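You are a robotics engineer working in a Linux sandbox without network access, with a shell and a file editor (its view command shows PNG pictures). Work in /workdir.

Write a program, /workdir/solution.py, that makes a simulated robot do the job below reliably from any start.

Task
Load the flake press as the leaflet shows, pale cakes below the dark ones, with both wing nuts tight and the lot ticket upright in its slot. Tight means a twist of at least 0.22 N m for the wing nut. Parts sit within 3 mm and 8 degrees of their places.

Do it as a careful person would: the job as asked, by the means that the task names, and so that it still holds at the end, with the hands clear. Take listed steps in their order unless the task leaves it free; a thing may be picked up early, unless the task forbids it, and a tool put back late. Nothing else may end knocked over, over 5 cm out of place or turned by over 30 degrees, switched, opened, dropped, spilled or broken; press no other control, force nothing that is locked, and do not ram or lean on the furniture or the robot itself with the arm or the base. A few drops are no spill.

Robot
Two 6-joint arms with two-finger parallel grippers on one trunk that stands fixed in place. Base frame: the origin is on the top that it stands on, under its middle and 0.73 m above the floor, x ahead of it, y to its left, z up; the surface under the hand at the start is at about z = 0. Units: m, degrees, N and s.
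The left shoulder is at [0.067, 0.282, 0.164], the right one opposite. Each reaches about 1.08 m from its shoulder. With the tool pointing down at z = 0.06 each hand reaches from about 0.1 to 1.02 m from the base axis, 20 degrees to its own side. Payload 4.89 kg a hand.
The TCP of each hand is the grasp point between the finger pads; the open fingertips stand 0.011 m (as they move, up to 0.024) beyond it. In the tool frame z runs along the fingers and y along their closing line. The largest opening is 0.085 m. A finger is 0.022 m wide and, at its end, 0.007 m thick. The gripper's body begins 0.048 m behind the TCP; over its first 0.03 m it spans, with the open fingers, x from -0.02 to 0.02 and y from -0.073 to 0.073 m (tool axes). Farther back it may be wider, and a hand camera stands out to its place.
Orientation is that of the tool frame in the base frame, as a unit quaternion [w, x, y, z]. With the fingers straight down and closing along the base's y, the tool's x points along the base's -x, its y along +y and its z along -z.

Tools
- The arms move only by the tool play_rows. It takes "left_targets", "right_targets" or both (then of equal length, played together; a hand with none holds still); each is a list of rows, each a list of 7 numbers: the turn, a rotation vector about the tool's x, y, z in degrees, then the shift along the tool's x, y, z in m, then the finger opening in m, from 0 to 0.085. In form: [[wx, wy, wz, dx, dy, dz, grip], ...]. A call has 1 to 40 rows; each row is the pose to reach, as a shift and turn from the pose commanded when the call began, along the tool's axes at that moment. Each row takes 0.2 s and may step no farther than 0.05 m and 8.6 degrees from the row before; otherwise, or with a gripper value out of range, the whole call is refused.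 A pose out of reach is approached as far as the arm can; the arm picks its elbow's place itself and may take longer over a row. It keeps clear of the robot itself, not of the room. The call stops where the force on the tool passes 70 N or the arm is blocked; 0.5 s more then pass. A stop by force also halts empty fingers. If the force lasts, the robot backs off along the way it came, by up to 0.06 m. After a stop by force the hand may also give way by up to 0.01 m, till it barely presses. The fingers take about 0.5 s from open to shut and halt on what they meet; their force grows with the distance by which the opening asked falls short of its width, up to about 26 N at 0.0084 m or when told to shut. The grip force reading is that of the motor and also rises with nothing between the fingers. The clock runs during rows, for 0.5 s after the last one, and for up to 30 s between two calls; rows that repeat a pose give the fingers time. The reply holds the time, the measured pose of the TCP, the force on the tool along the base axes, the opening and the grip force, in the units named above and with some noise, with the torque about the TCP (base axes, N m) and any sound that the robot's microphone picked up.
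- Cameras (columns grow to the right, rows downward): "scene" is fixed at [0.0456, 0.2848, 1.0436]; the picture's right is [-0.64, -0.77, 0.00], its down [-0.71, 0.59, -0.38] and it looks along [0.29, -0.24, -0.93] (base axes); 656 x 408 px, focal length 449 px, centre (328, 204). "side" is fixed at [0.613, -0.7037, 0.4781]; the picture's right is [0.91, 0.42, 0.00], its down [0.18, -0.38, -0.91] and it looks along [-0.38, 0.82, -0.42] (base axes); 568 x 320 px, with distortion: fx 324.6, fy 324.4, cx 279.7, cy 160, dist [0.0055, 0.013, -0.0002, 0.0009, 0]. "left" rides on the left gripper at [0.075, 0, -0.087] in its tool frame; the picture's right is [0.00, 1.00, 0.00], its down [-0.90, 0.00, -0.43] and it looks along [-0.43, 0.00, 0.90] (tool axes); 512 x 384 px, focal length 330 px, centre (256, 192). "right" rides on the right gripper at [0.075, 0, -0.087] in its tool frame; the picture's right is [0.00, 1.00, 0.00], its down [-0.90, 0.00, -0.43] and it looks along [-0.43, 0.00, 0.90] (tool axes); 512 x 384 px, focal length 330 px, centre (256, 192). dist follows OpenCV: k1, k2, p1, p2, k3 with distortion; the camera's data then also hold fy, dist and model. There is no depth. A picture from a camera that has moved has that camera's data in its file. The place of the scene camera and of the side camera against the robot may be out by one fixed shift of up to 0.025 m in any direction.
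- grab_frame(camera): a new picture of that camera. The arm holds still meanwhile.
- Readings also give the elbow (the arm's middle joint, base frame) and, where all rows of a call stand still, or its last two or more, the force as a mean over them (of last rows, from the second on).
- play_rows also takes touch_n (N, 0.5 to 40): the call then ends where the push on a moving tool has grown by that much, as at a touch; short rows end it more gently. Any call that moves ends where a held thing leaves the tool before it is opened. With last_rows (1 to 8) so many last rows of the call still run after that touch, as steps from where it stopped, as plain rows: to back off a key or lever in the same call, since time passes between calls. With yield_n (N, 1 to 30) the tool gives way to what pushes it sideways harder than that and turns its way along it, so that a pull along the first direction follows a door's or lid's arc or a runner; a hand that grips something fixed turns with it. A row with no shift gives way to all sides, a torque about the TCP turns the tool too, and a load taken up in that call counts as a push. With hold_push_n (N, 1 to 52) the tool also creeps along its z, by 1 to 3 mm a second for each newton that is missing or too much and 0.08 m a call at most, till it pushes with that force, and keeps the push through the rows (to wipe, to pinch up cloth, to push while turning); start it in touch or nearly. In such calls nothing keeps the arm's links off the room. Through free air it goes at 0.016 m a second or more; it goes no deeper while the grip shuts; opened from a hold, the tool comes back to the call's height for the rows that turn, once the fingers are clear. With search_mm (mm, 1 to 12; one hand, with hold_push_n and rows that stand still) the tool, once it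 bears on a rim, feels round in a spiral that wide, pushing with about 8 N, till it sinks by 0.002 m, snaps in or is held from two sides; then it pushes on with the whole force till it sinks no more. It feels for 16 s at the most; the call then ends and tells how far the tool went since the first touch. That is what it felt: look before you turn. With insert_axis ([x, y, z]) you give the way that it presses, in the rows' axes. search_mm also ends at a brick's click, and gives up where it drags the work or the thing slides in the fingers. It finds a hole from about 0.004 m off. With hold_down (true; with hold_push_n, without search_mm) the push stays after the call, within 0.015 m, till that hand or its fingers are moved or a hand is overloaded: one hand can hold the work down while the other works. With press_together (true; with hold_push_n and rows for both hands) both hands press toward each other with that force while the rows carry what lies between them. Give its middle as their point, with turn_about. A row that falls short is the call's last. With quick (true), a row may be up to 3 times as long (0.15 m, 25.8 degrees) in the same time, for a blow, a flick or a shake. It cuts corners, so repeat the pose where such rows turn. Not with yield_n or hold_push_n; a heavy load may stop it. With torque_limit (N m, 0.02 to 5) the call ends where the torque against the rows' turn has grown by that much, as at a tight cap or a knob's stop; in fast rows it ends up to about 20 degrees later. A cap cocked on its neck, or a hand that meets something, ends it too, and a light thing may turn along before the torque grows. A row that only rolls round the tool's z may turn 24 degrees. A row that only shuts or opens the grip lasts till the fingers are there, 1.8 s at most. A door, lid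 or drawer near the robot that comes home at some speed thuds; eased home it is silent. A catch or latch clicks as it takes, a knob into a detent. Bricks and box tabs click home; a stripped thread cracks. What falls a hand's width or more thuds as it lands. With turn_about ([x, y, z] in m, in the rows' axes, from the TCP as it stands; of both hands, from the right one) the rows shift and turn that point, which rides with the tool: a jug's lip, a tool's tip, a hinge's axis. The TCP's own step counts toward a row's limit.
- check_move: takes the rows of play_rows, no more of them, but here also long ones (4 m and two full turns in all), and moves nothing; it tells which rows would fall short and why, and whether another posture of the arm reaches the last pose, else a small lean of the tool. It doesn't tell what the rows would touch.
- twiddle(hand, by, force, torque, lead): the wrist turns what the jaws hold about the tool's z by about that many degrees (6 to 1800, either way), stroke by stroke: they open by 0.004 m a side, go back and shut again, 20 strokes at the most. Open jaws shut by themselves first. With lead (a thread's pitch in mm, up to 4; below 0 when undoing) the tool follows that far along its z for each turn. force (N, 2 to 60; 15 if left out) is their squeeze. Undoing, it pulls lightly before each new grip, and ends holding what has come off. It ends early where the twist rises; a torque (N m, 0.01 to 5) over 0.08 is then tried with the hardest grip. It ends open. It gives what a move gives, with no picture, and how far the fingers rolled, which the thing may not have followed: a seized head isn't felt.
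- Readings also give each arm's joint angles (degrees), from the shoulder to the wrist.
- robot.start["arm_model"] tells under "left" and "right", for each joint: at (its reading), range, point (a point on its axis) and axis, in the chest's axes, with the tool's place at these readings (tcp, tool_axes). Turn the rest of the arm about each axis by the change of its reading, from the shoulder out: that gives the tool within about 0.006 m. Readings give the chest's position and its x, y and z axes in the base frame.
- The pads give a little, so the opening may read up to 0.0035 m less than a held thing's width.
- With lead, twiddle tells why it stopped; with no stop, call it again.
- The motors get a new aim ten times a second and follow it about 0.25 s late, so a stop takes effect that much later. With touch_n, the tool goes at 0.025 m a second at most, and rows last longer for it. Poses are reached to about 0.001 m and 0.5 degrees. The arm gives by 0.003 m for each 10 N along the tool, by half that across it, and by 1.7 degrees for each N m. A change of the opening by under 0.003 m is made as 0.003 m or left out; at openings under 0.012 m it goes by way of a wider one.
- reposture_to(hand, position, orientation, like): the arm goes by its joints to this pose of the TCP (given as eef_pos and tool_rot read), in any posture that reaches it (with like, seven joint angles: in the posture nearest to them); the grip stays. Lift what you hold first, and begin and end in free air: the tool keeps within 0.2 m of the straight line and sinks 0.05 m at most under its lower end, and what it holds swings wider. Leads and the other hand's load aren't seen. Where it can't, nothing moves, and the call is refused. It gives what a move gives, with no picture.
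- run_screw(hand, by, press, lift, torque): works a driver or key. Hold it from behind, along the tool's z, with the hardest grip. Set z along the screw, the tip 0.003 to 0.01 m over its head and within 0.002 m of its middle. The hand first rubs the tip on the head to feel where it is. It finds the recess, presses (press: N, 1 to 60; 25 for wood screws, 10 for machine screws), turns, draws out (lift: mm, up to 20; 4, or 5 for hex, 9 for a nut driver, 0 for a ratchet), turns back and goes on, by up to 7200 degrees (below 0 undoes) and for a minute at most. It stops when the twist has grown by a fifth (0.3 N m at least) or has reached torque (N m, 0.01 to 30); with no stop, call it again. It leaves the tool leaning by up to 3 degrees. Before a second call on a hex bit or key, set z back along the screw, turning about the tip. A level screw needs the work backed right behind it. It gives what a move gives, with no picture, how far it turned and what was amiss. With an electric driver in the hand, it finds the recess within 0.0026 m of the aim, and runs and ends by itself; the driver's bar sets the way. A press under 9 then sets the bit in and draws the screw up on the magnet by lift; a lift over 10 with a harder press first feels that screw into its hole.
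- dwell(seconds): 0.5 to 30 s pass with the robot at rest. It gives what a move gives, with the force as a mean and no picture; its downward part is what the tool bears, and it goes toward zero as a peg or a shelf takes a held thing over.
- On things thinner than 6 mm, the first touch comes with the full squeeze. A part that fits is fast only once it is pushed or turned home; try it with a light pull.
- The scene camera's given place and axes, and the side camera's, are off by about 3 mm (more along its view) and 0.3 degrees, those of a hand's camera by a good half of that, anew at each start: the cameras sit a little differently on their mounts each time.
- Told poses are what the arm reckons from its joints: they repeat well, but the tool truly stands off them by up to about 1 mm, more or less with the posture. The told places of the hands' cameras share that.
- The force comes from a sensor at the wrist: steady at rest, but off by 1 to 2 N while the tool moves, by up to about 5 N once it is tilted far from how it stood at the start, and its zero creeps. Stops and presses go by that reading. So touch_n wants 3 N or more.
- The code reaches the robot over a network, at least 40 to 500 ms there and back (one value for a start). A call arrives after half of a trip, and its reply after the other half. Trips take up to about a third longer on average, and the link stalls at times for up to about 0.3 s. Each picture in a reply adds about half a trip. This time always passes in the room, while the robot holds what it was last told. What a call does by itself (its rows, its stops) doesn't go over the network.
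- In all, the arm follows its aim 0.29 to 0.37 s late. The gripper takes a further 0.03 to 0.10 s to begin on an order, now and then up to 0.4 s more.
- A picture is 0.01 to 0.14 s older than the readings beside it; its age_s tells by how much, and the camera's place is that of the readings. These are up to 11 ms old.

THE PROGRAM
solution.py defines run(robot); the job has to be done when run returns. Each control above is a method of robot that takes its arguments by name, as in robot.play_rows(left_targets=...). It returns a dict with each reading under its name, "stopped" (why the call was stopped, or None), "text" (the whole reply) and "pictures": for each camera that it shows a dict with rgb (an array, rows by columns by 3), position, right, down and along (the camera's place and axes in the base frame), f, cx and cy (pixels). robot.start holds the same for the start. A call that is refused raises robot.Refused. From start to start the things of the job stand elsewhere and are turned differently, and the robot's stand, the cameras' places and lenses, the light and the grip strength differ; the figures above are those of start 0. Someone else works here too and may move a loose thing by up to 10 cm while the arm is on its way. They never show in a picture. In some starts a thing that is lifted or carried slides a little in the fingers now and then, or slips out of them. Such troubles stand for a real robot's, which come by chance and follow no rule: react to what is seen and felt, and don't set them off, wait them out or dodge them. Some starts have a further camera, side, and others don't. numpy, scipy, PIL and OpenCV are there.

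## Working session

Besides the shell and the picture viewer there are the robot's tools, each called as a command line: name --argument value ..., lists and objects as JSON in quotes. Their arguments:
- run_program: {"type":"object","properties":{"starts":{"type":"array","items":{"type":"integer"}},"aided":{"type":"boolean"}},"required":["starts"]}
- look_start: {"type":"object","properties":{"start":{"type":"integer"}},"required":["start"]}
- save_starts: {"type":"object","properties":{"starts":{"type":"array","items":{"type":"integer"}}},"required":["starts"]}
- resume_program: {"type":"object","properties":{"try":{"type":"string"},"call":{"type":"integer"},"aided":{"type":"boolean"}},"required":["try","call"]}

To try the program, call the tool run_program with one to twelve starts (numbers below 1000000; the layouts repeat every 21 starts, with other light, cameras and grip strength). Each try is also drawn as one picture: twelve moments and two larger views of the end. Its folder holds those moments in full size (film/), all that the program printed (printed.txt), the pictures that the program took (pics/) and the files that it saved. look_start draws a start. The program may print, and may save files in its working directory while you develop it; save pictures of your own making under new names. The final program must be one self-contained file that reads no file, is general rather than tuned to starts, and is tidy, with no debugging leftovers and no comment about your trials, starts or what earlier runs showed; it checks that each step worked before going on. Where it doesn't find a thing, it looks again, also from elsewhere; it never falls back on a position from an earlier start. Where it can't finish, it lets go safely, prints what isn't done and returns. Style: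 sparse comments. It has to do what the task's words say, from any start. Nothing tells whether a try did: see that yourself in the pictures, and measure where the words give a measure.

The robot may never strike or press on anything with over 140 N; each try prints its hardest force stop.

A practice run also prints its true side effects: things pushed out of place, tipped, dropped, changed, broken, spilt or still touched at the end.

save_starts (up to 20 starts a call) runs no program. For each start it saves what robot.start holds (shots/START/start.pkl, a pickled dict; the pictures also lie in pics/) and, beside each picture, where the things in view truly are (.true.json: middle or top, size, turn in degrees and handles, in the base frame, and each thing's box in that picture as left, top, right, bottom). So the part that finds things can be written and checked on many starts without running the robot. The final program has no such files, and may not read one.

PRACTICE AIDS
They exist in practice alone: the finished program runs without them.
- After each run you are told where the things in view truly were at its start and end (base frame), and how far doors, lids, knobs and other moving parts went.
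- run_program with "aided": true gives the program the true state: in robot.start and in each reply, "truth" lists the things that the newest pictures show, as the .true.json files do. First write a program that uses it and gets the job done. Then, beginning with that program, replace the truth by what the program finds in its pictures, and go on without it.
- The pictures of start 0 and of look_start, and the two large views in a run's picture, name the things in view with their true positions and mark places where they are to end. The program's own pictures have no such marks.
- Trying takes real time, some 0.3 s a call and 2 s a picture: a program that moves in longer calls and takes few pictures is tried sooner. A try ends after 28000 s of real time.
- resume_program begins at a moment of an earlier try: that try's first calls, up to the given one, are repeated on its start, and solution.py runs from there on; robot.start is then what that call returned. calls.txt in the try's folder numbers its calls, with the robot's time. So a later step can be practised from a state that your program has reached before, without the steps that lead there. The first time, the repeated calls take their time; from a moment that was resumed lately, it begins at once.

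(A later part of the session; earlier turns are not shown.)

```bash
cd /workdir/dev && ls -la && wc -l *.py && cat build.sh && ./build.sh && cat a_geom.py b_hand.py
```

```text
total 160
drwxr-xr-x 2 agent agent  4096 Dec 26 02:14 .
drwxr-xr-x 8 agent agent  4096 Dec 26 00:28 ..
-rw-r--r-- 1 agent agent  6466 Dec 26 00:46 a_geom.py
-rw-r--r-- 1 agent agent 11651 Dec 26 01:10 b_hand.py
-rw-r--r-- 1 agent agent  2003 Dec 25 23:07 base0.py
-rwxr-xr-x 1 agent agent   328 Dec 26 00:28 build.sh
-rw-r--r-- 1 agent agent 10050 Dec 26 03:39 c_find.py
-rw-r--r-- 1 agent agent 11176 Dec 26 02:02 c_see.py
-rw-r--r-- 1 agent agent  2803 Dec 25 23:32 collect.py
-rw-r--r-- 1 agent agent   668 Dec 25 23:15 crop.py
-rw-r--r-- 1 agent agent  9895 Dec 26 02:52 d_plan.py
-rw-r--r-- 1 agent agent  2778 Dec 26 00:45 ds.py
-rw-r--r-- 1 agent agent 23826 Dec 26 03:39 e_job.py
-rw-r--r-- 1 agent agent  2202 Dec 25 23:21 fitreach.py
-rw-r--r-- 1 agent agent  1264 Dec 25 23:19 kin.py
-rw-r--r-- 1 agent agent  3897 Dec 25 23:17 meas.py
-rw-r--r-- 1 agent agent   894 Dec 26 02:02 mk.py
-rw-r--r-- 1 agent agent   695 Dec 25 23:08 mont.py
-rw-r--r-- 1 agent agent   375 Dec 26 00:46 sub.py
-rw-r--r-- 1 agent agent  1106 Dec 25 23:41 x_common.py
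-rw-r--r-- 1 agent agent  3012 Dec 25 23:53 x_nut.py
-rw-r--r-- 1 agent agent  4634 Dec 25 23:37 x_phys.py
-rw-r--r-- 1 agent agent  1088 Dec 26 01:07 x_t.py
-rw-r--r-- 1 agent agent  3183 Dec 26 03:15 z_debug.py
-rw-r--r-- 1 agent agent   944 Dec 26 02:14 z_faults.py
   184 a_geom.py
   233 b_hand.py
    42 base0.py
   208 c_find.py
   229 c_see.py
    50 collect.py
    13 crop.py
   194 d_plan.py
    50 ds.py
   473 e_job.py
    39 fitreach.py
    27 kin.py
    44 meas.py
    22 mk.py
    14 mont.py
    12 sub.py
    22 x_common.py
    51 x_nut.py
    80 x_phys.py
    23 x_t.py
    95 z_debug.py
    26 z_faults.py
  2131 total
#!/bin/bash
cd /workdir/dev
if [ "$1" = final ]; then
  cat a_geom.py b_hand.py c_see.py c_find.py d_plan.py e_job.py | grep -v -E '^\s*log\(|# dev$' > ../solution.py
else
  cat a_geom.py b_hand.py c_see.py c_find.py d_plan.py e_job.py z_debug.py > ../solution.py
fi
python3 -m py_compile ../solution.py && wc -l ../solution.py
1616 ../solution.py
"""Load the flake press: cakes, plates, followers, yoke, springs, wing nuts and the lot ticket."""
import itertools
from collections import namedtuple
from functools import lru_cache

import cv2
import numpy as np
from numpy.linalg import inv, norm
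from scipy.spatial import ConvexHull
from scipy.spatial.transform import Rotation

MM = 0.001
X, Y, Z = np.eye(3)


class Setback(Exception):
    """A step didn't work; the job goes on after a fresh look."""


# ---------------------------------------------------------------- poses

def pose(p=(0, 0, 0), R=np.eye(3)):
    T = np.eye(4)
    T[:3, :3], T[:3, 3] = R, p
    return T


def shift(x=0, y=0, z=0):
    return pose((x, y, z))


def turn(axis, degrees):
    return pose(R=Rotation.from_rotvec(np.radians(degrees) * axis).as_matrix())


def twist(v):
    return pose(v[:3], Rotation.from_rotvec(v[3:]).as_matrix())


def untwist(T):
    return np.concatenate([T[:3, 3], Rotation.from_matrix(T[:3, :3]).as_rotvec()])


def carry(T, points):
    return np.asarray(points) @ T[:3, :3].T + T[:3, 3]


def unit(v):
    return v / max(norm(v), 1e-12)


def angle(a, b):
    return np.degrees(np.arccos(np.clip(unit(a) @ unit(b), -1, 1)))


def heading(v):
    return np.degrees(np.arctan2(v[1], v[0]))


def wrap(degrees):
    return (degrees + 180) % 360 - 180


def swing(a, b):
    return unit(np.cross(a, b)) * angle(a, b)


def apart(A, B):
    return norm(A[:3, 3] - B[:3, 3])


def turned(A, B):
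    return np.degrees(np.arccos(np.clip((np.trace(A[:3, :3].T @ B[:3, :3]) - 1) / 2, -1, 1)))


DOWN = turn(Y, 180)


def pointing(p, yaw, pitch=0):
    return pose(p) @ turn(Z, yaw) @ DOWN @ turn(Y, pitch)


def segment_distance(points, a, b):
    t = np.clip((points - a) @ (b - a) / ((b - a) @ (b - a)), 0, 1)
    return norm(points - a - t[:, None] * (b - a), axis=1).min()


# ---------------------------------------------------------------- shapes, drawn in mm

def box(xs, ys, zs):
    return np.array(list(itertools.product(xs, ys, zs)), float)


def brick(x, y, z):
    return box((-x / 2, x / 2), (-y / 2, y / 2), (-z / 2, z / 2))


def circle(radius, z, x=0):
    a = np.linspace(0, 2 * np.pi, 24, endpoint=False)
    return np.column_stack([x + radius * np.cos(a), radius * np.sin(a), np.full(24, z)])


def cylinder(radius, z0, z1, x=0):
    return np.vstack([circle(radius, z0, x), circle(radius, z1, x)])


class Shape:
    """A union of convex solids, with the outlines of its holes as (polygon, face normal)."""

    def __init__(self, solids, holes=(), step=2.0):
        self.solids = [s * MM for s in solids]
        self.corners = np.vstack(self.solids)
        self.size = np.ptp(self.corners, axis=0)
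        self.faces, edges, skin = [], [], []
        for solid in self.solids:
            hull = ConvexHull(solid)
            self.faces.append(np.unique(hull.equations.round(6), axis=0))
            for i, corners in enumerate(hull.simplices):
                a, b, c = solid[corners]
                count = int(max(norm(b - a), norm(c - a)) / (3 * MM)) + 2
                u, v = np.mgrid[0:1:count * 1j, 0:1:count * 1j].reshape(2, -1, 1)
                skin.append((a + u * (b - a) + v * (c - a))[(u + v <= 1.001)[:, 0]])
                for k, j in enumerate(hull.neighbors[i]):
                    n, m = hull.equations[i, :3], hull.equations[j, :3]
                    if i < j and n @ m < 0.9999:
                        edges.append((*solid[np.delete(corners, k)], n, m))
        for outline, normal in holes:
            edges += [(a * MM, b * MM, normal, normal) for a, b in zip(outline, np.roll(outline, 1, axis=0))]
        skin = np.vstack(skin)
        self.skin = skin[np.unique((skin / (3 * MM)).round(), axis=0, return_index=True)[1]]
        samples = []
        for a, b, n, m in edges:
            count = max(1, round(norm(b - a) / (step * MM)))
            samples += [(a + (b - a) * (k + 0.5) / count, unit(b - a), n, m) for k in range(count)]
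        self.points, self.tangents, self.left, self.right = np.array(samples).transpose(1, 0, 2)
        fold = (self.left * self.right).sum(1)
        self.crisp = (fold < 0.8) | (fold > 0.99999)

    def hides(self, points, eye):
        hidden = np.zeros(len(points), bool)
        for faces in self.faces:
            depth = points @ faces[:, :3].T + faces[:, 3] + 0.15 * MM
            rate = (eye - points) @ faces[:, :3].T
            with np.errstate(divide='ignore', invalid='ignore'):
                t = -depth / rate
            hidden |= np.where(rate < 0, t, 0).max(1).clip(0) < np.where(rate >= 0, t, 1).min(1).clip(None, 1)
        return hidden


BED_TOP, GUIDE_TOP, STUD_TOP, SLOT_TOP, BOARD_TOP = 18, 63, 131, 30, 11
POCKET_X, STUD_X, SLOT_Y = 36.2, 89.2, -37.6


def press_solids():
    solids = [box((-104.2, 104.2), (-44.6, 44.6), (0, BED_TOP)),
              box((-18.7, 18.7), (SLOT_Y - 5.3, SLOT_Y + 5.3), (BED_TOP, SLOT_TOP))]
    section = ((27.3, BED_TOP), (29.8, BED_TOP), (29.8, GUIDE_TOP), (29.4, GUIDE_TOP), (27.3, GUIDE_TOP - 6))
    wall = np.array([(across, along, z) for across, z in section for along in (15, 29.8)])
    for end in (-1, 1):
        solids.append(np.vstack([cylinder(4, BED_TOP, STUD_TOP - 2, end * STUD_X), circle(3, STUD_TOP, end * STUD_X)]))
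        for sx, sy, order in itertools.product((-1, 1), (-1, 1), ([0, 1, 2], [1, 0, 2])):
            solids.append(wall[:, order] * (sx, sy, 1) + (end * POCKET_X, 0, 0))
    return solids


def nut_solids():
    outline = ((8, 2.7), (17.2, 7.7), (20, 16.3), (17.1, 21), (11.1, 20.2), (7.6, 10))
    wing = np.array([(x, y, z - 10.5) for x, z in outline for y in (-1.9, 1.9)])
    return [cylinder(9, -10.5, -0.5), wing, wing * (-1, 1, 1)]


CAKE = Shape([brick(50, 50, 16)])
SHAPES = {
    'pale cake': CAKE,
    'dark cake': CAKE,
    'parting plate': Shape([np.vstack([box((-25, 25), (-25, 25), [2.5]), brick(34, 34, 5)])]),  # only its top shows
    'follower block': Shape([brick(50, 50, 28)]),
    'yoke bar': Shape([brick(208, 28, 12)],
                      [(circle(4.9, 6 * s, STUD_X * end), Z * s) for s in (-1, 1) for end in (-1, 1)], step=3),
    'die spring': Shape([cylinder(9, -13, 13)], [(circle(5.4, 13 * s), Z * s) for s in (-1, 1)]),
    'wing nut': Shape(nut_solids(), [(circle(4, -0.5), Z), (circle(4, -10.5), -Z)], step=1.5),
    'lot ticket': Shape([brick(30, 4, 50)]),
}
PRESS = Shape(press_solids(), [(box((-16.5, 16.5), (SLOT_Y - 3.2, SLOT_Y + 3.2), [SLOT_TOP])[[0, 1, 3, 2]], Z)], step=4)


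# ---------------------------------------------------------------- the arms

OPEN = 0.085
CAMERA = shift(0.075, 0, -0.087) @ turn(Y, -25.5) @ turn(Z, 90)


def fingertip(gap):
    return np.sqrt(0.0575 ** 2 - (gap / 2 - 0.0055) ** 2) - 0.033


@lru_cache(None)
def hand_boxes(gap_mm):
    """The gripper in its tool frame as boxes (low corner, high corner); the pads come first."""
    h, tip = gap_mm / 2, fingertip(gap_mm * MM) / MM
    wide = 63 + 0.26 * h
    finger = [(11, h, h + 7.5, tip - 38, tip), (8, h + 7, h + 13.5, tip - 40, tip - 6),
              (14.5, h - 1, h + 33, tip - 60, tip - 39), (19, h / 2, (h + 33 + wide) / 2 + 4, tip - 78, tip - 60)]
    boxes = [((-w, min(s * a, s * b), z0), (w, max(s * a, s * b), z1)) for w, a, b, z0, z1 in finger for s in (-1, 1)]
    boxes += [((-20, -wide, -100), (20, wide, tip - 78)), ((-38, -38, -200), (38, 38, -100)),
              ((-56, -18, -122), (-35, 18, -84)), ((37, -8, -128), (70, 8, -103)),
              ((62, -16, -119), (70, 16, -90)), ((70, -16, -119), (101, 16, -81))]
    return np.array(boxes) * MM


def hand_corners(gap):
    boxes = hand_boxes(round(gap / MM))
    picks = np.array(list(itertools.product((0, 1), repeat=3)))
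    return boxes[:, picks, np.arange(3)]


def box_distance(points, boxes):
    beyond = np.abs(points[:, None] - boxes.mean(1)) - np.ptp(boxes, axis=1) / 2
    return (norm(beyond.clip(0), axis=2) + beyond.max(2).clip(None, 0)).min(1)


class Hand:
    def __init__(self, robot, side):
        self.robot, self.side = robot, side
        self.sign = 1 if side == 'left' else -1
        self.shoulder = np.add(robot.start['arm_model'][side]['point'][0], robot.start['chest position'])
        self.home = pointing((0.45, 0.45 * self.sign, 0.36), 0)
        self.mount, self.calibrated, self.cast = np.eye(4), False, None
        self.load = self.width = self.taken_at = None
        self.read(robot.start)
        self.aim = self.T
        self.grip = min(self.gap, OPEN)

    def read(self, reply):
        w, *xyz = reply[self.side + '_tool_rot']
        self.T = pose(reply[self.side + '_eef_pos'], Rotation.from_quat([*xyz, w]).as_matrix())
        self.gap = reply[self.side + '_finger_gap']
        self.force = np.array(reply[self.side + '_ft_force'])
        self.torque = np.array(reply[self.side + '_wrist_torque'])
        self.reply = reply

    def posture(self, T):
        """For a tool pose: the room left to the robot's own body, the wrist's roll, and the wrist's links."""
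        wrist = carry(T, -0.242 * Z)
        away = wrist - self.shoulder
        if norm(away[:2]) < 0.15:
            return -1, 0, None
        bearing = np.arctan2(away[1], away[0]) + self.sign * np.arcsin(0.1337 / norm(away[:2]))
        out = np.array([np.cos(bearing), np.sin(bearing), 0])
        across = np.cross(Z, out)
        link = unit(np.cross(T[:3, 2], across))
        knuckle = wrist - 0.0997 * link
        u, h = (knuckle - self.shoulder) @ out, knuckle[2] - self.shoulder[2]
        cosine = (u * u + h * h - 0.4265 ** 2 - 0.392 ** 2) / (2 * 0.4265 * 0.392)
        if not -0.928 < cosine < 0.97 or abs(T[:3, 2] @ across) > 0.94:
            return -1, 0, None
        bend = np.arccos(cosine)
        lift = np.arctan2(u, h) - np.arctan2(0.392 * np.sin(bend), 0.4265 + 0.392 * cosine)
        roll = np.degrees(np.arctan2(-T[:3, 1] @ link, -T[:3, 0] @ link))
        if abs(roll) > 173 or np.degrees(lift + bend + np.arctan2(link[2], link @ out)) > 265:
            return -1, roll, None
        joint = self.shoulder - self.sign * 0.138 * across
        elbow = joint + 0.4265 * (np.sin(lift) * out + np.cos(lift) * Z)
        rim = carry(T, [(0, s * y, z) for s in (-1, 1) for y, z in ((0.045, 0.01), (0.065, -0.04), (0.065, -0.09))]
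                    + [(0.085, 0, -0.095), (-0.05, 0, -0.1)])
        axis = carry(T, np.linspace(-0.06, -0.242, 5)[:, None] * Z)
        reach = np.vstack([np.linspace(joint, elbow, 6), np.linspace(elbow + self.sign * 0.13 * across, knuckle, 6)])
        room = min(segment_distance(rim, self.shoulder * (1, 1, 0), self.shoulder) - 0.11,
                   segment_distance(rim, self.shoulder, joint) - 0.1,
                   segment_distance(rim, joint, elbow) - 0.1,
                   segment_distance(axis, self.shoulder, joint) - 0.135,
                   segment_distance(axis, joint, elbow) - 0.135,
                   segment_distance(reach[:7], 0 * Z, Z) - 0.155,
                   segment_distance(np.vstack([reach, axis]), 0 * Z, Z) - 0.12,
                   segment_distance(rim, 0 * Z, 0.08 * Z) - 0.1,
                   segment_distance(rim, 0 * Z, Z) - 0.07)
        return room, roll, ((carry(T, -0.19 * Z), wrist), (wrist, knuckle), (knuckle, reach[-3]))

    def room(self, T, obstacles, gap=None, load=None):
        """How far the arm, the hand and what it holds stay from all else, less the margins."""
        room, _, links = self.posture(T)
        if room < 0:
            return room
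        gap = self.gap if gap is None else gap
        points, margins = obstacles.points, obstacles.margins
        corners = carry(T, hand_corners(gap)).reshape(-1, 3)
        room = min(0.02, (corners[:, 2] - obstacles.floor(corners)).min() - 0.8 * MM)
        for a, b in links:
            room = min(room, min(a[2], b[2]) - 0.075)
            tall = points[points[:, 2] > min(a[2], b[2]) - 0.095][::3]
            if len(tall):
                room = min(room, segment_distance(tall, a, b) - 0.075)
        local = carry(inv(T), points)
        near = (np.abs(local - (0.022, 0, -0.088)) < (0.1, 0.095, 0.133)).all(1)
        if room > 0 and near.any():
            room = min(room, (box_distance(local[near], hand_boxes(round(gap / MM))) - margins[near]).min())
        if room > 0 and load is not None:
            half = load.shape.size / 2
            local = carry(inv(load.T), local)
            near = (np.abs(local) < half + 0.03).all(1)
            if near.any():
                room = min(room, (box_distance(local[near], np.array([[-half, half]])) - margins[near]).min())
        return room

    def line(self, A, B, fractions):
        """Poses from A to B, rolling the way that the wrist allows."""
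        leans = [swing(-Z, T[:3, 2]) for T in (A, B)]
        yaws = [heading((turn(-lean, 1) @ T)[:3, 1]) - 90 for lean, T in zip(leans, (A, B))]
        change = wrap(yaws[1] - yaws[0])
        if abs(self.posture(B)[1] - self.posture(A)[1] - change) > 180:
            change -= np.copysign(360, change)
        return [pose(A[:3, 3] + t * (B - A)[:3, 3]) @ turn(leans[0] + t * (leans[1] - leans[0]), 1)
                @ pointing((0, 0, 0), yaws[0] + t * change) for t in fractions]

    def leg(self, A, B, stride=0.045, degrees=8.0, ease=False):
        probes = self.line(A, B, np.linspace(0, 1, 5))
        count = max(apart(A, B) / stride, 4 * max(map(turned, probes, probes[1:])) / degrees, 1)
        t = np.linspace(0, 1, int(np.ceil(count * (1.5 if ease else 1))) + 1)[1:]
        return self.line(A, B, t * t * (3 - 2 * t) if ease else t)

    def rows(self, poses):
        rows, last = [], np.zeros(3)
        for T in poses:
            step = untwist(inv(self.aim) @ T)
            spin = np.degrees(step[3:])
            last = min(spin, spin - 360 * unit(spin), key=lambda v: norm(v - last))
            rows.append([*last.tolist(), *step[:3].tolist(), float(self.grip)])
        return {self.side + '_targets': rows}

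    def play(self, poses, **options):
        """Run through these poses; False if a touch or a limit ended the move."""
        while poses:
            count = next((i for i, T in enumerate(poses[:40]) if i and turned(self.aim, T) > 165), 40)
            batch, poses = poses[:count], poses[count:]
            self.read(self.robot.play_rows(**self.rows(batch), **options))
            ended = self.reply['stopped'] or 'out of reach' in self.reply['text']
            trust = 1 if ended or 'hold_push_n' in options or 'yield_n' in options else 0 if poses else 0.25
            self.aim = batch[-1] @ twist(trust * untwist(inv(batch[-1]) @ self.T))
            if ended:
                return False
            if poses and trust:
                poses = self.leg(self.aim, poses[0]) + poses[1:]
        return True

    def move(self, T, stride=0.045, **options):
        return self.play(self.leg(self.aim, T, stride, ease=not options) + [T], **options)

    def set_grip(self, opening):
        self.grip = float(np.clip(opening, 0, OPEN))
        self.play([self.aim] * 2)

    @property
    def lost_load(self):
        return self.load is not None and abs(self.gap - self.width) > min(0.004, self.width / 2)

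    def release(self, spare):
        self.load = None
        self.set_grip(max(self.grip, self.gap + spare))

    def roll(self, degrees, depth=0, pace=20, **options):
        count = int(np.ceil(abs(degrees) / pace))
        poses = [self.aim @ turn(Z, degrees * t) @ shift(z=depth * t) for t in np.linspace(0, 1, count + 1)[1:]]
        self.read(self.robot.play_rows(**self.rows(poses + poses[-1:] * 2), **options))
        self.aim = self.T if self.reply['stopped'] else poses[-1]
        return not self.reply['stopped']

    @property
    def roll_left(self):
        return self.posture(self.aim)[1] + 168

    def take_new_hold(self, back):
        """Open wider than a nut's wings, roll back if the wrist has room for it, and shut again."""
        self.set_grip(0.05)
        if self.roll_left + back < 336:
            self.roll(-back)
        self.set_grip(0)

    def route(self, goal, obstacles, then=()):
        """Waypoints to the goal that keep clear of the bench and that the robot can follow."""
        def raised(T, outward):
            p = T[:3, 3] + outward * unit((T[:3, 3] - self.shoulder) * (1, 1, 0))
            return pose((p[0], p[1], max(p[2], 0.19)), T[:3, :3])

        if min(self.posture(T)[0] for T in (goal, *then)) < 0:
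            return None
        hub = pointing((0.38, 0.12 * self.sign, 0.27), 0)
        ways = [[]] + [[raised(self.aim, a), raised(goal, b)] for a, b in itertools.product((0, 0.06), repeat=2)]
        ways += [[raised(self.aim, a), hub, raised(goal, a)] for a in (0, 0.06, 0.12)]
        first = self.room(self.T, obstacles, load=self.load)
        refusals = 0
        for way in ways:
            stops = [self.aim] + [T for T in way if min(apart(T, self.aim), apart(T, goal)) > MM] + [goal]
            path = [T for A, B in zip(stops, stops[1:]) for T in self.leg(A, B, 0.02, 10)]
            rolls = [self.posture(T)[1] for T in path]
            if np.abs(np.diff(rolls)).max(initial=0) > 90:
                continue
            wanted = [min(0.015, 0.3 * apart(T, goal), min(first, 0) + 0.3 * apart(T, self.T)) for T in path]
            if any(self.room(T, obstacles, load=self.load) < least for T, least in zip(path, wanted)):
                continue
            checks = [T for A, B in zip(stops, stops[1:]) for T in self.leg(A, B, 0.12, 40)] + list(then)
            if 'every row is in reach' in self.robot.check_move(**self.rows(checks[:40]))['text']:
                return stops
            refusals += 1
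            if refusals == 3:
                break
        return None

    def follow(self, stops):
        path = [T for A, B in zip(stops, stops[1:]) for T in self.leg(A, B, ease=self.load is not None)]
        return self.play(path + [stops[-1]] * 2)

    def go(self, goal, obstacles, then=()):
        stops = self.route(goal, obstacles, then)
        return stops is not None and self.follow(stops)

    def look(self):
        return View(self.robot.grab_frame(camera=self.side)['pictures'][self.side], self)
```

```bash
cd /workdir/dev && cat c_see.py
```

```text
# ---------------------------------------------------------------- seeing

COLOURS = {'pale cake': 'yellow', 'wing nut': 'yellow', 'lot ticket': 'yellow', 'dark cake': 'brown', 'yoke bar': 'red',
           'die spring': 'blue', 'parting plate': 'white', 'follower block': 'white', 'press': 'steel'}
MAT_CHROMA = np.array([-0.2, -0.12])


def ramp(x, zero, one):
    return np.clip((x - zero) / (one - zero), 0, 1)


class Part:
    def __init__(self, kind, T, held=False):
        self.kind, self.T, self.held = kind, T, held
        self.shape = PRESS if kind == 'press' else SHAPES[kind]
        self.colour = COLOURS[kind]
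        self.score, self.measured = 0, False

    @property
    def upright(self):
        return self.T[2, 2] > 0.85

    @property
    def solids(self):
        return [carry(self.T, solid) for solid in self.shape.solids]

    @property
    def skin(self):
        return carry(self.T, self.shape.skin)

    @property
    def foot(self):
        return carry(self.T, self.shape.corners)[:, 2].min()

    def at(self, T):
        return Part(self.kind, T, self.held)


class View:
    def __init__(self, picture, hand):
        self.hand, self.tool = hand, hand.T
        self.told = pose(picture['position'], np.column_stack([picture[k] for k in ('right', 'down', 'along')]))
        self.f, self.centre = picture['f'], np.array([picture['cx'], picture['cy']]) - 0.5
        self.rgb = cv2.GaussianBlur(picture['rgb'].astype(np.float32), (0, 0), 0.7)
        light = np.log(self.rgb + 4)
        self.chroma, self.light = light[..., [0, 2]] - light[..., [1]], light[..., 1]
        self.maps = {}
        self.blind = self.cover(carry(hand.T, hand_corners(hand.gap)[:8]), 7)
        if hand.load:
            self.blind |= self.cover(hand.load.at(hand.T @ hand.load.T).solids, 10)
        if hand.cast is None:
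            u, v = self.chroma[self.blind == 0].T
            green = (u < -0.08) & (v < 0.04) & (v > -0.3)
            hand.cast = np.array([np.median(u[green]), np.median(v[green])]) - MAT_CHROMA

    @property
    def T(self):
        return self.told @ self.hand.mount

    def project(self, points):
        local = carry(inv(self.T), points)
        return self.f * local[..., :2] / np.maximum(local[..., 2:], 0.01) + self.centre

    def point(self, pixel, z):
        ray = self.T[:3, :3] @ np.append((pixel - self.centre) / self.f, 1)
        return self.T[:3, 3] + ray * (z - self.T[2, 3]) / ray[2]

    def cover(self, solids, grow):
        mask = np.zeros(self.light.shape, np.uint8)
        for solid in solids:
            cv2.fillConvexPoly(mask, cv2.convexHull(self.project(solid).round().astype(np.int32)), 1)
        return cv2.dilate(mask, np.ones((2 * grow + 1,) * 2, np.uint8))

    def sees(self, pixels, held=False):
        size = np.array(self.blind.shape[::-1])
        inside = ((pixels > 1) & (pixels < size - 2)).all(-1)
        col, row = np.moveaxis(pixels.clip(0, size - 1).round().astype(int), -1, 0)
        return inside if held else inside & (self.blind[row, col] == 0)

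    def tint(self, colour):
        """How well each pixel matches a colour, from 0 to 1."""
        if colour not in self.maps:
            u, v = np.moveaxis(self.chroma - self.hand.cast, -1, 0)
            grey = ramp(np.hypot(u - 0.005, 0.75 * (v + 0.02)), 0.16, 0.08)
            glint = ramp(v + 2.5 * u, 0, -0.1) * ramp(v - 0.22 * ramp(self.light, 5.15, 5.4), -0.27, -0.37)
            self.maps[colour] = {
                'mat': lambda: ramp(u, -0.06, -0.14) * ramp(v, 0.06, -0.02),
                'wood': lambda: ramp(np.hypot(u - 0.16, 0.7 * (v + 0.29)), 0.12, 0.05),
                'yellow': lambda: np.maximum(ramp(v, -0.36, -0.56) * ramp(v + 1.6 * u, 0.08, -0.08), glint),
                'brown': lambda: ramp(u, 0.18, 0.29) * ramp(v + 1.6 * u, -0.08, 0.08) * ramp(v + 0.42 * u, 0.04, -0.04),
                'red': lambda: ramp(u, 0.18, 0.42) * ramp(v + 0.48 * u, -0.04, 0.06),
                'blue': lambda: ramp(v, 0.05, 0.3),
                'white': lambda: grey * ramp(self.light, 4.3, 4.7),
                'steel': lambda: grey * ramp(self.light, 5.2, 4.8),
            }[colour]().astype(np.float32)
        return self.maps[colour]


def sample(image, pixels):
    pixels = pixels.astype(np.float32)
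    return cv2.remap(image, pixels[..., 0], pixels[..., 1], cv2.INTER_LINEAR, borderMode=cv2.BORDER_REPLICATE)


def in_sight(part, points, view, others):
    """Which of these points of a part nothing hides from the camera."""
    world = carry(part.T, points)
    seen = view.sees(view.project(world), part.held)
    if part.kind == 'lot ticket' and part.upright:
        seen &= (points[:, 2] > -0.012) | part.held  # its foot may be in a slot
    for body in (part, *others):
        if seen.any() and (body is part or near_ray(body, part, view)):
            back = inv(body.T)
            seen[seen] = ~body.shape.hides(carry(back, world[seen]), carry(back, view.T[:3, 3]))
    return seen


def near_ray(body, part, view):
    reach = (norm(body.shape.size) + norm(part.shape.size)) / 2
    return segment_distance(body.T[None, :3, 3], part.T[:3, 3], view.T[:3, 3]) < reach


def contour(part, view, others, creases=False):
    """The part's visible edges: world points, pixels, outward normals, and which of them are on the outline."""
    shape = part.shape
    rays = carry(inv(part.T), view.T[:3, 3]) - shape.points
    left, right = (shape.left * rays).sum(1) > 0, (shape.right * rays).sum(1) > 0
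    picks = np.flatnonzero((left != right) | (left & shape.crisp & creases))
    picks = picks[in_sight(part, shape.points[picks], view, others)]
    world = carry(part.T, shape.points[picks])
    pixels, ahead, outside = view.project(carry(part.T, shape.points[picks] + MM * np.array(
        [np.zeros((len(picks), 3)), shape.tangents[picks], (shape.left + shape.right)[picks]])))
    normals = (ahead - pixels)[:, ::-1] * (1, -1)
    lengths = norm(normals, axis=1)
    normals *= (np.where((normals * (outside - pixels)).sum(1) < 0, -1, 1) / (lengths + 1e-9))[:, None]
    return world, pixels, normals, (left != right)[picks], lengths * norm(world - view.T[:3, 3], axis=1) / (view.f * MM)


def edge_offsets(part, view, pixels, normals, rim, reach):
    """How far along each normal the picture's edge lies, and how clear it is."""
    step = max(0.5, reach / 8)
    ticks = np.arange(-round(reach / step) - 4, round(reach / step) + 5) * step
    lines = pixels[:, None] + ticks[:, None] * normals[:, None]
    tint = sample(view.tint(part.colour), lines)
    total = np.cumsum(tint, axis=1)
    drop = (total[:, 3:-5] - total[:, :-8] - total[:, 7:-1] + total[:, 4:-4]) / 3
    strength = drop.clip(0)
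    if reach < FINE:
        rgb = sample(view.rgb, lines)
        slope = norm(rgb[:, 5:-3] - rgb[:, 3:-5], axis=2) / (rgb.mean((1, 2))[:, None] + 30)
        strength = slope * np.where(rim[:, None], 0.15 + strength, 0.4)
    strength = strength * view.sees(lines[:, 4:-4] + 2 * normals[:, None], part.held)
    ticks = ticks[4:-4]
    best = (strength * (1 - 0.4 * (ticks / reach) ** 2)).argmax(1).clip(1, len(ticks) - 2)
    before, peak, after = np.take_along_axis(slope if reach < FINE else strength, best[:, None] + (-1, 0, 1), 1).T
    nudge = (0.5 * (before - after) / np.minimum(before - 2 * peak + after, -1e-4)).clip(-1, 1)
    clarity = np.take_along_axis(strength, best[:, None], 1)[:, 0]
    return ticks[best] + nudge * step, ramp(clarity, 0.01, 0.12) if reach < FINE else ramp(clarity, 0.15, 0.7)


FINE = 3.5
MOUNT_SPREAD = (2.0, 2.0, 2.5, 0.2, 0.2, 0.2)


def fit(part, views, spread, reaches, others=(), frame=None, calibrate=None):
    """Pull a part's edges onto the pictures; spread is the doubt of its pose along and about the frame's axes (mm, degrees)."""
    scale = np.array(([MM] * 3 + [np.pi / 180] * 3) * 2)
    stiffness = 1 / (np.array((*spread, *MOUNT_SPREAD)) * scale) ** 2
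    if calibrate is None:
        stiffness[6:] *= 1e12
    frame = pose(part.T[:3, 3]) if frame is None else frame
    start, moved = inv(frame) @ part.T, np.zeros(12)
    for reach in reaches:
        rows, offsets, weights = [np.zeros((0, 12))], [[]], [[]]
        for view in views:
            world, pixels, normals, rim, length = contour(part, view, others, reach < FINE)
            if len(world) < 4:
                continue
            offset, clarity = edge_offsets(part, view, pixels, normals, rim, reach)
            local = carry(inv(view.T), world)
            pull = np.column_stack([normals, -(normals * local[:, :2]).sum(1) / local[:, 2]]) * view.f / local[:, 2:]
            along, lever = pull @ view.T[:3, :3].T @ frame[:3, :3], carry(inv(frame), world) - moved[:3]
            rows.append(np.hstack([along, np.cross(lever, along), -pull, -np.cross(local, pull)]))
            offsets.append(offset)
            weights.append(clarity * length.clip(0, 1))
        J, offsets, weights = np.vstack(rows), np.concatenate(offsets), np.concatenate(weights)
        if calibrate is not None:
            moved[6:] = untwist(calibrate.mount)
        noise, step = max(0.6, 0.3 * reach), np.zeros(12)
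        for width in (3 * noise, 1.5 * noise, noise):
            w = 0.25 * weights / noise ** 2 / (1 + ((offsets - J @ step) / width) ** 2)
            step = np.linalg.solve(J.T @ (J * w[:, None]) + np.diag(stiffness), J.T @ (w * offsets) - stiffness * moved)
        moved += step
        part = part.at(frame @ twist(moved[:6]) @ start)
        if calibrate is not None:
            calibrate.mount = twist(moved[6:])
    part.score = match(part, views, others)
    return part


def edge_share(part, view, others=(), least=4):
    """What share of a part's visible edges the picture bears out; all of them if too few can be seen to tell."""
    _, pixels, normals, rim, length = contour(part, view, others, creases=True)
    if length.clip(0, 1).sum() < least:
        return 1
    offset, clarity = edge_offsets(part, view, pixels, normals, rim, 3)
    return np.average(clarity * ramp(np.abs(offset), 2, 1), weights=length.clip(0, 1))


def match(part, views, others=()):
    """How well the pictures show this part here: its colour within its outline, less that just outside."""
    scores, weights = [0], [0.05]
    for view in views:
        _, pixels, normals, _, length = contour(part, view, others)
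        if len(pixels) < 6:
            continue
        skin = part.shape.skin[::max(1, len(part.shape.skin) // 400)]
        inner = view.project(carry(part.T, skin[in_sight(part, skin, view, others)]))
        outer = pixels + 2.5 * normals
        own = view.cover(part.solids, 0)
        free = view.sees(outer, part.held) & (sample(own, outer[None])[0] == 0)
        if len(inner) and free.any():
            tint = view.tint(part.colour)
            lining = np.average(sample(tint, (pixels - (3 if part.shape is CAKE else 1.5) * normals)[None])[0], weights=length)
            inside = (sample(tint, inner[None]).mean() + lining) / 2
            scores.append(inside - np.average(sample(tint, outer[None, free])[0], weights=length[free]))
            weights.append(len(inner) / len(skin))
    return np.average(scores, weights=weights)
```

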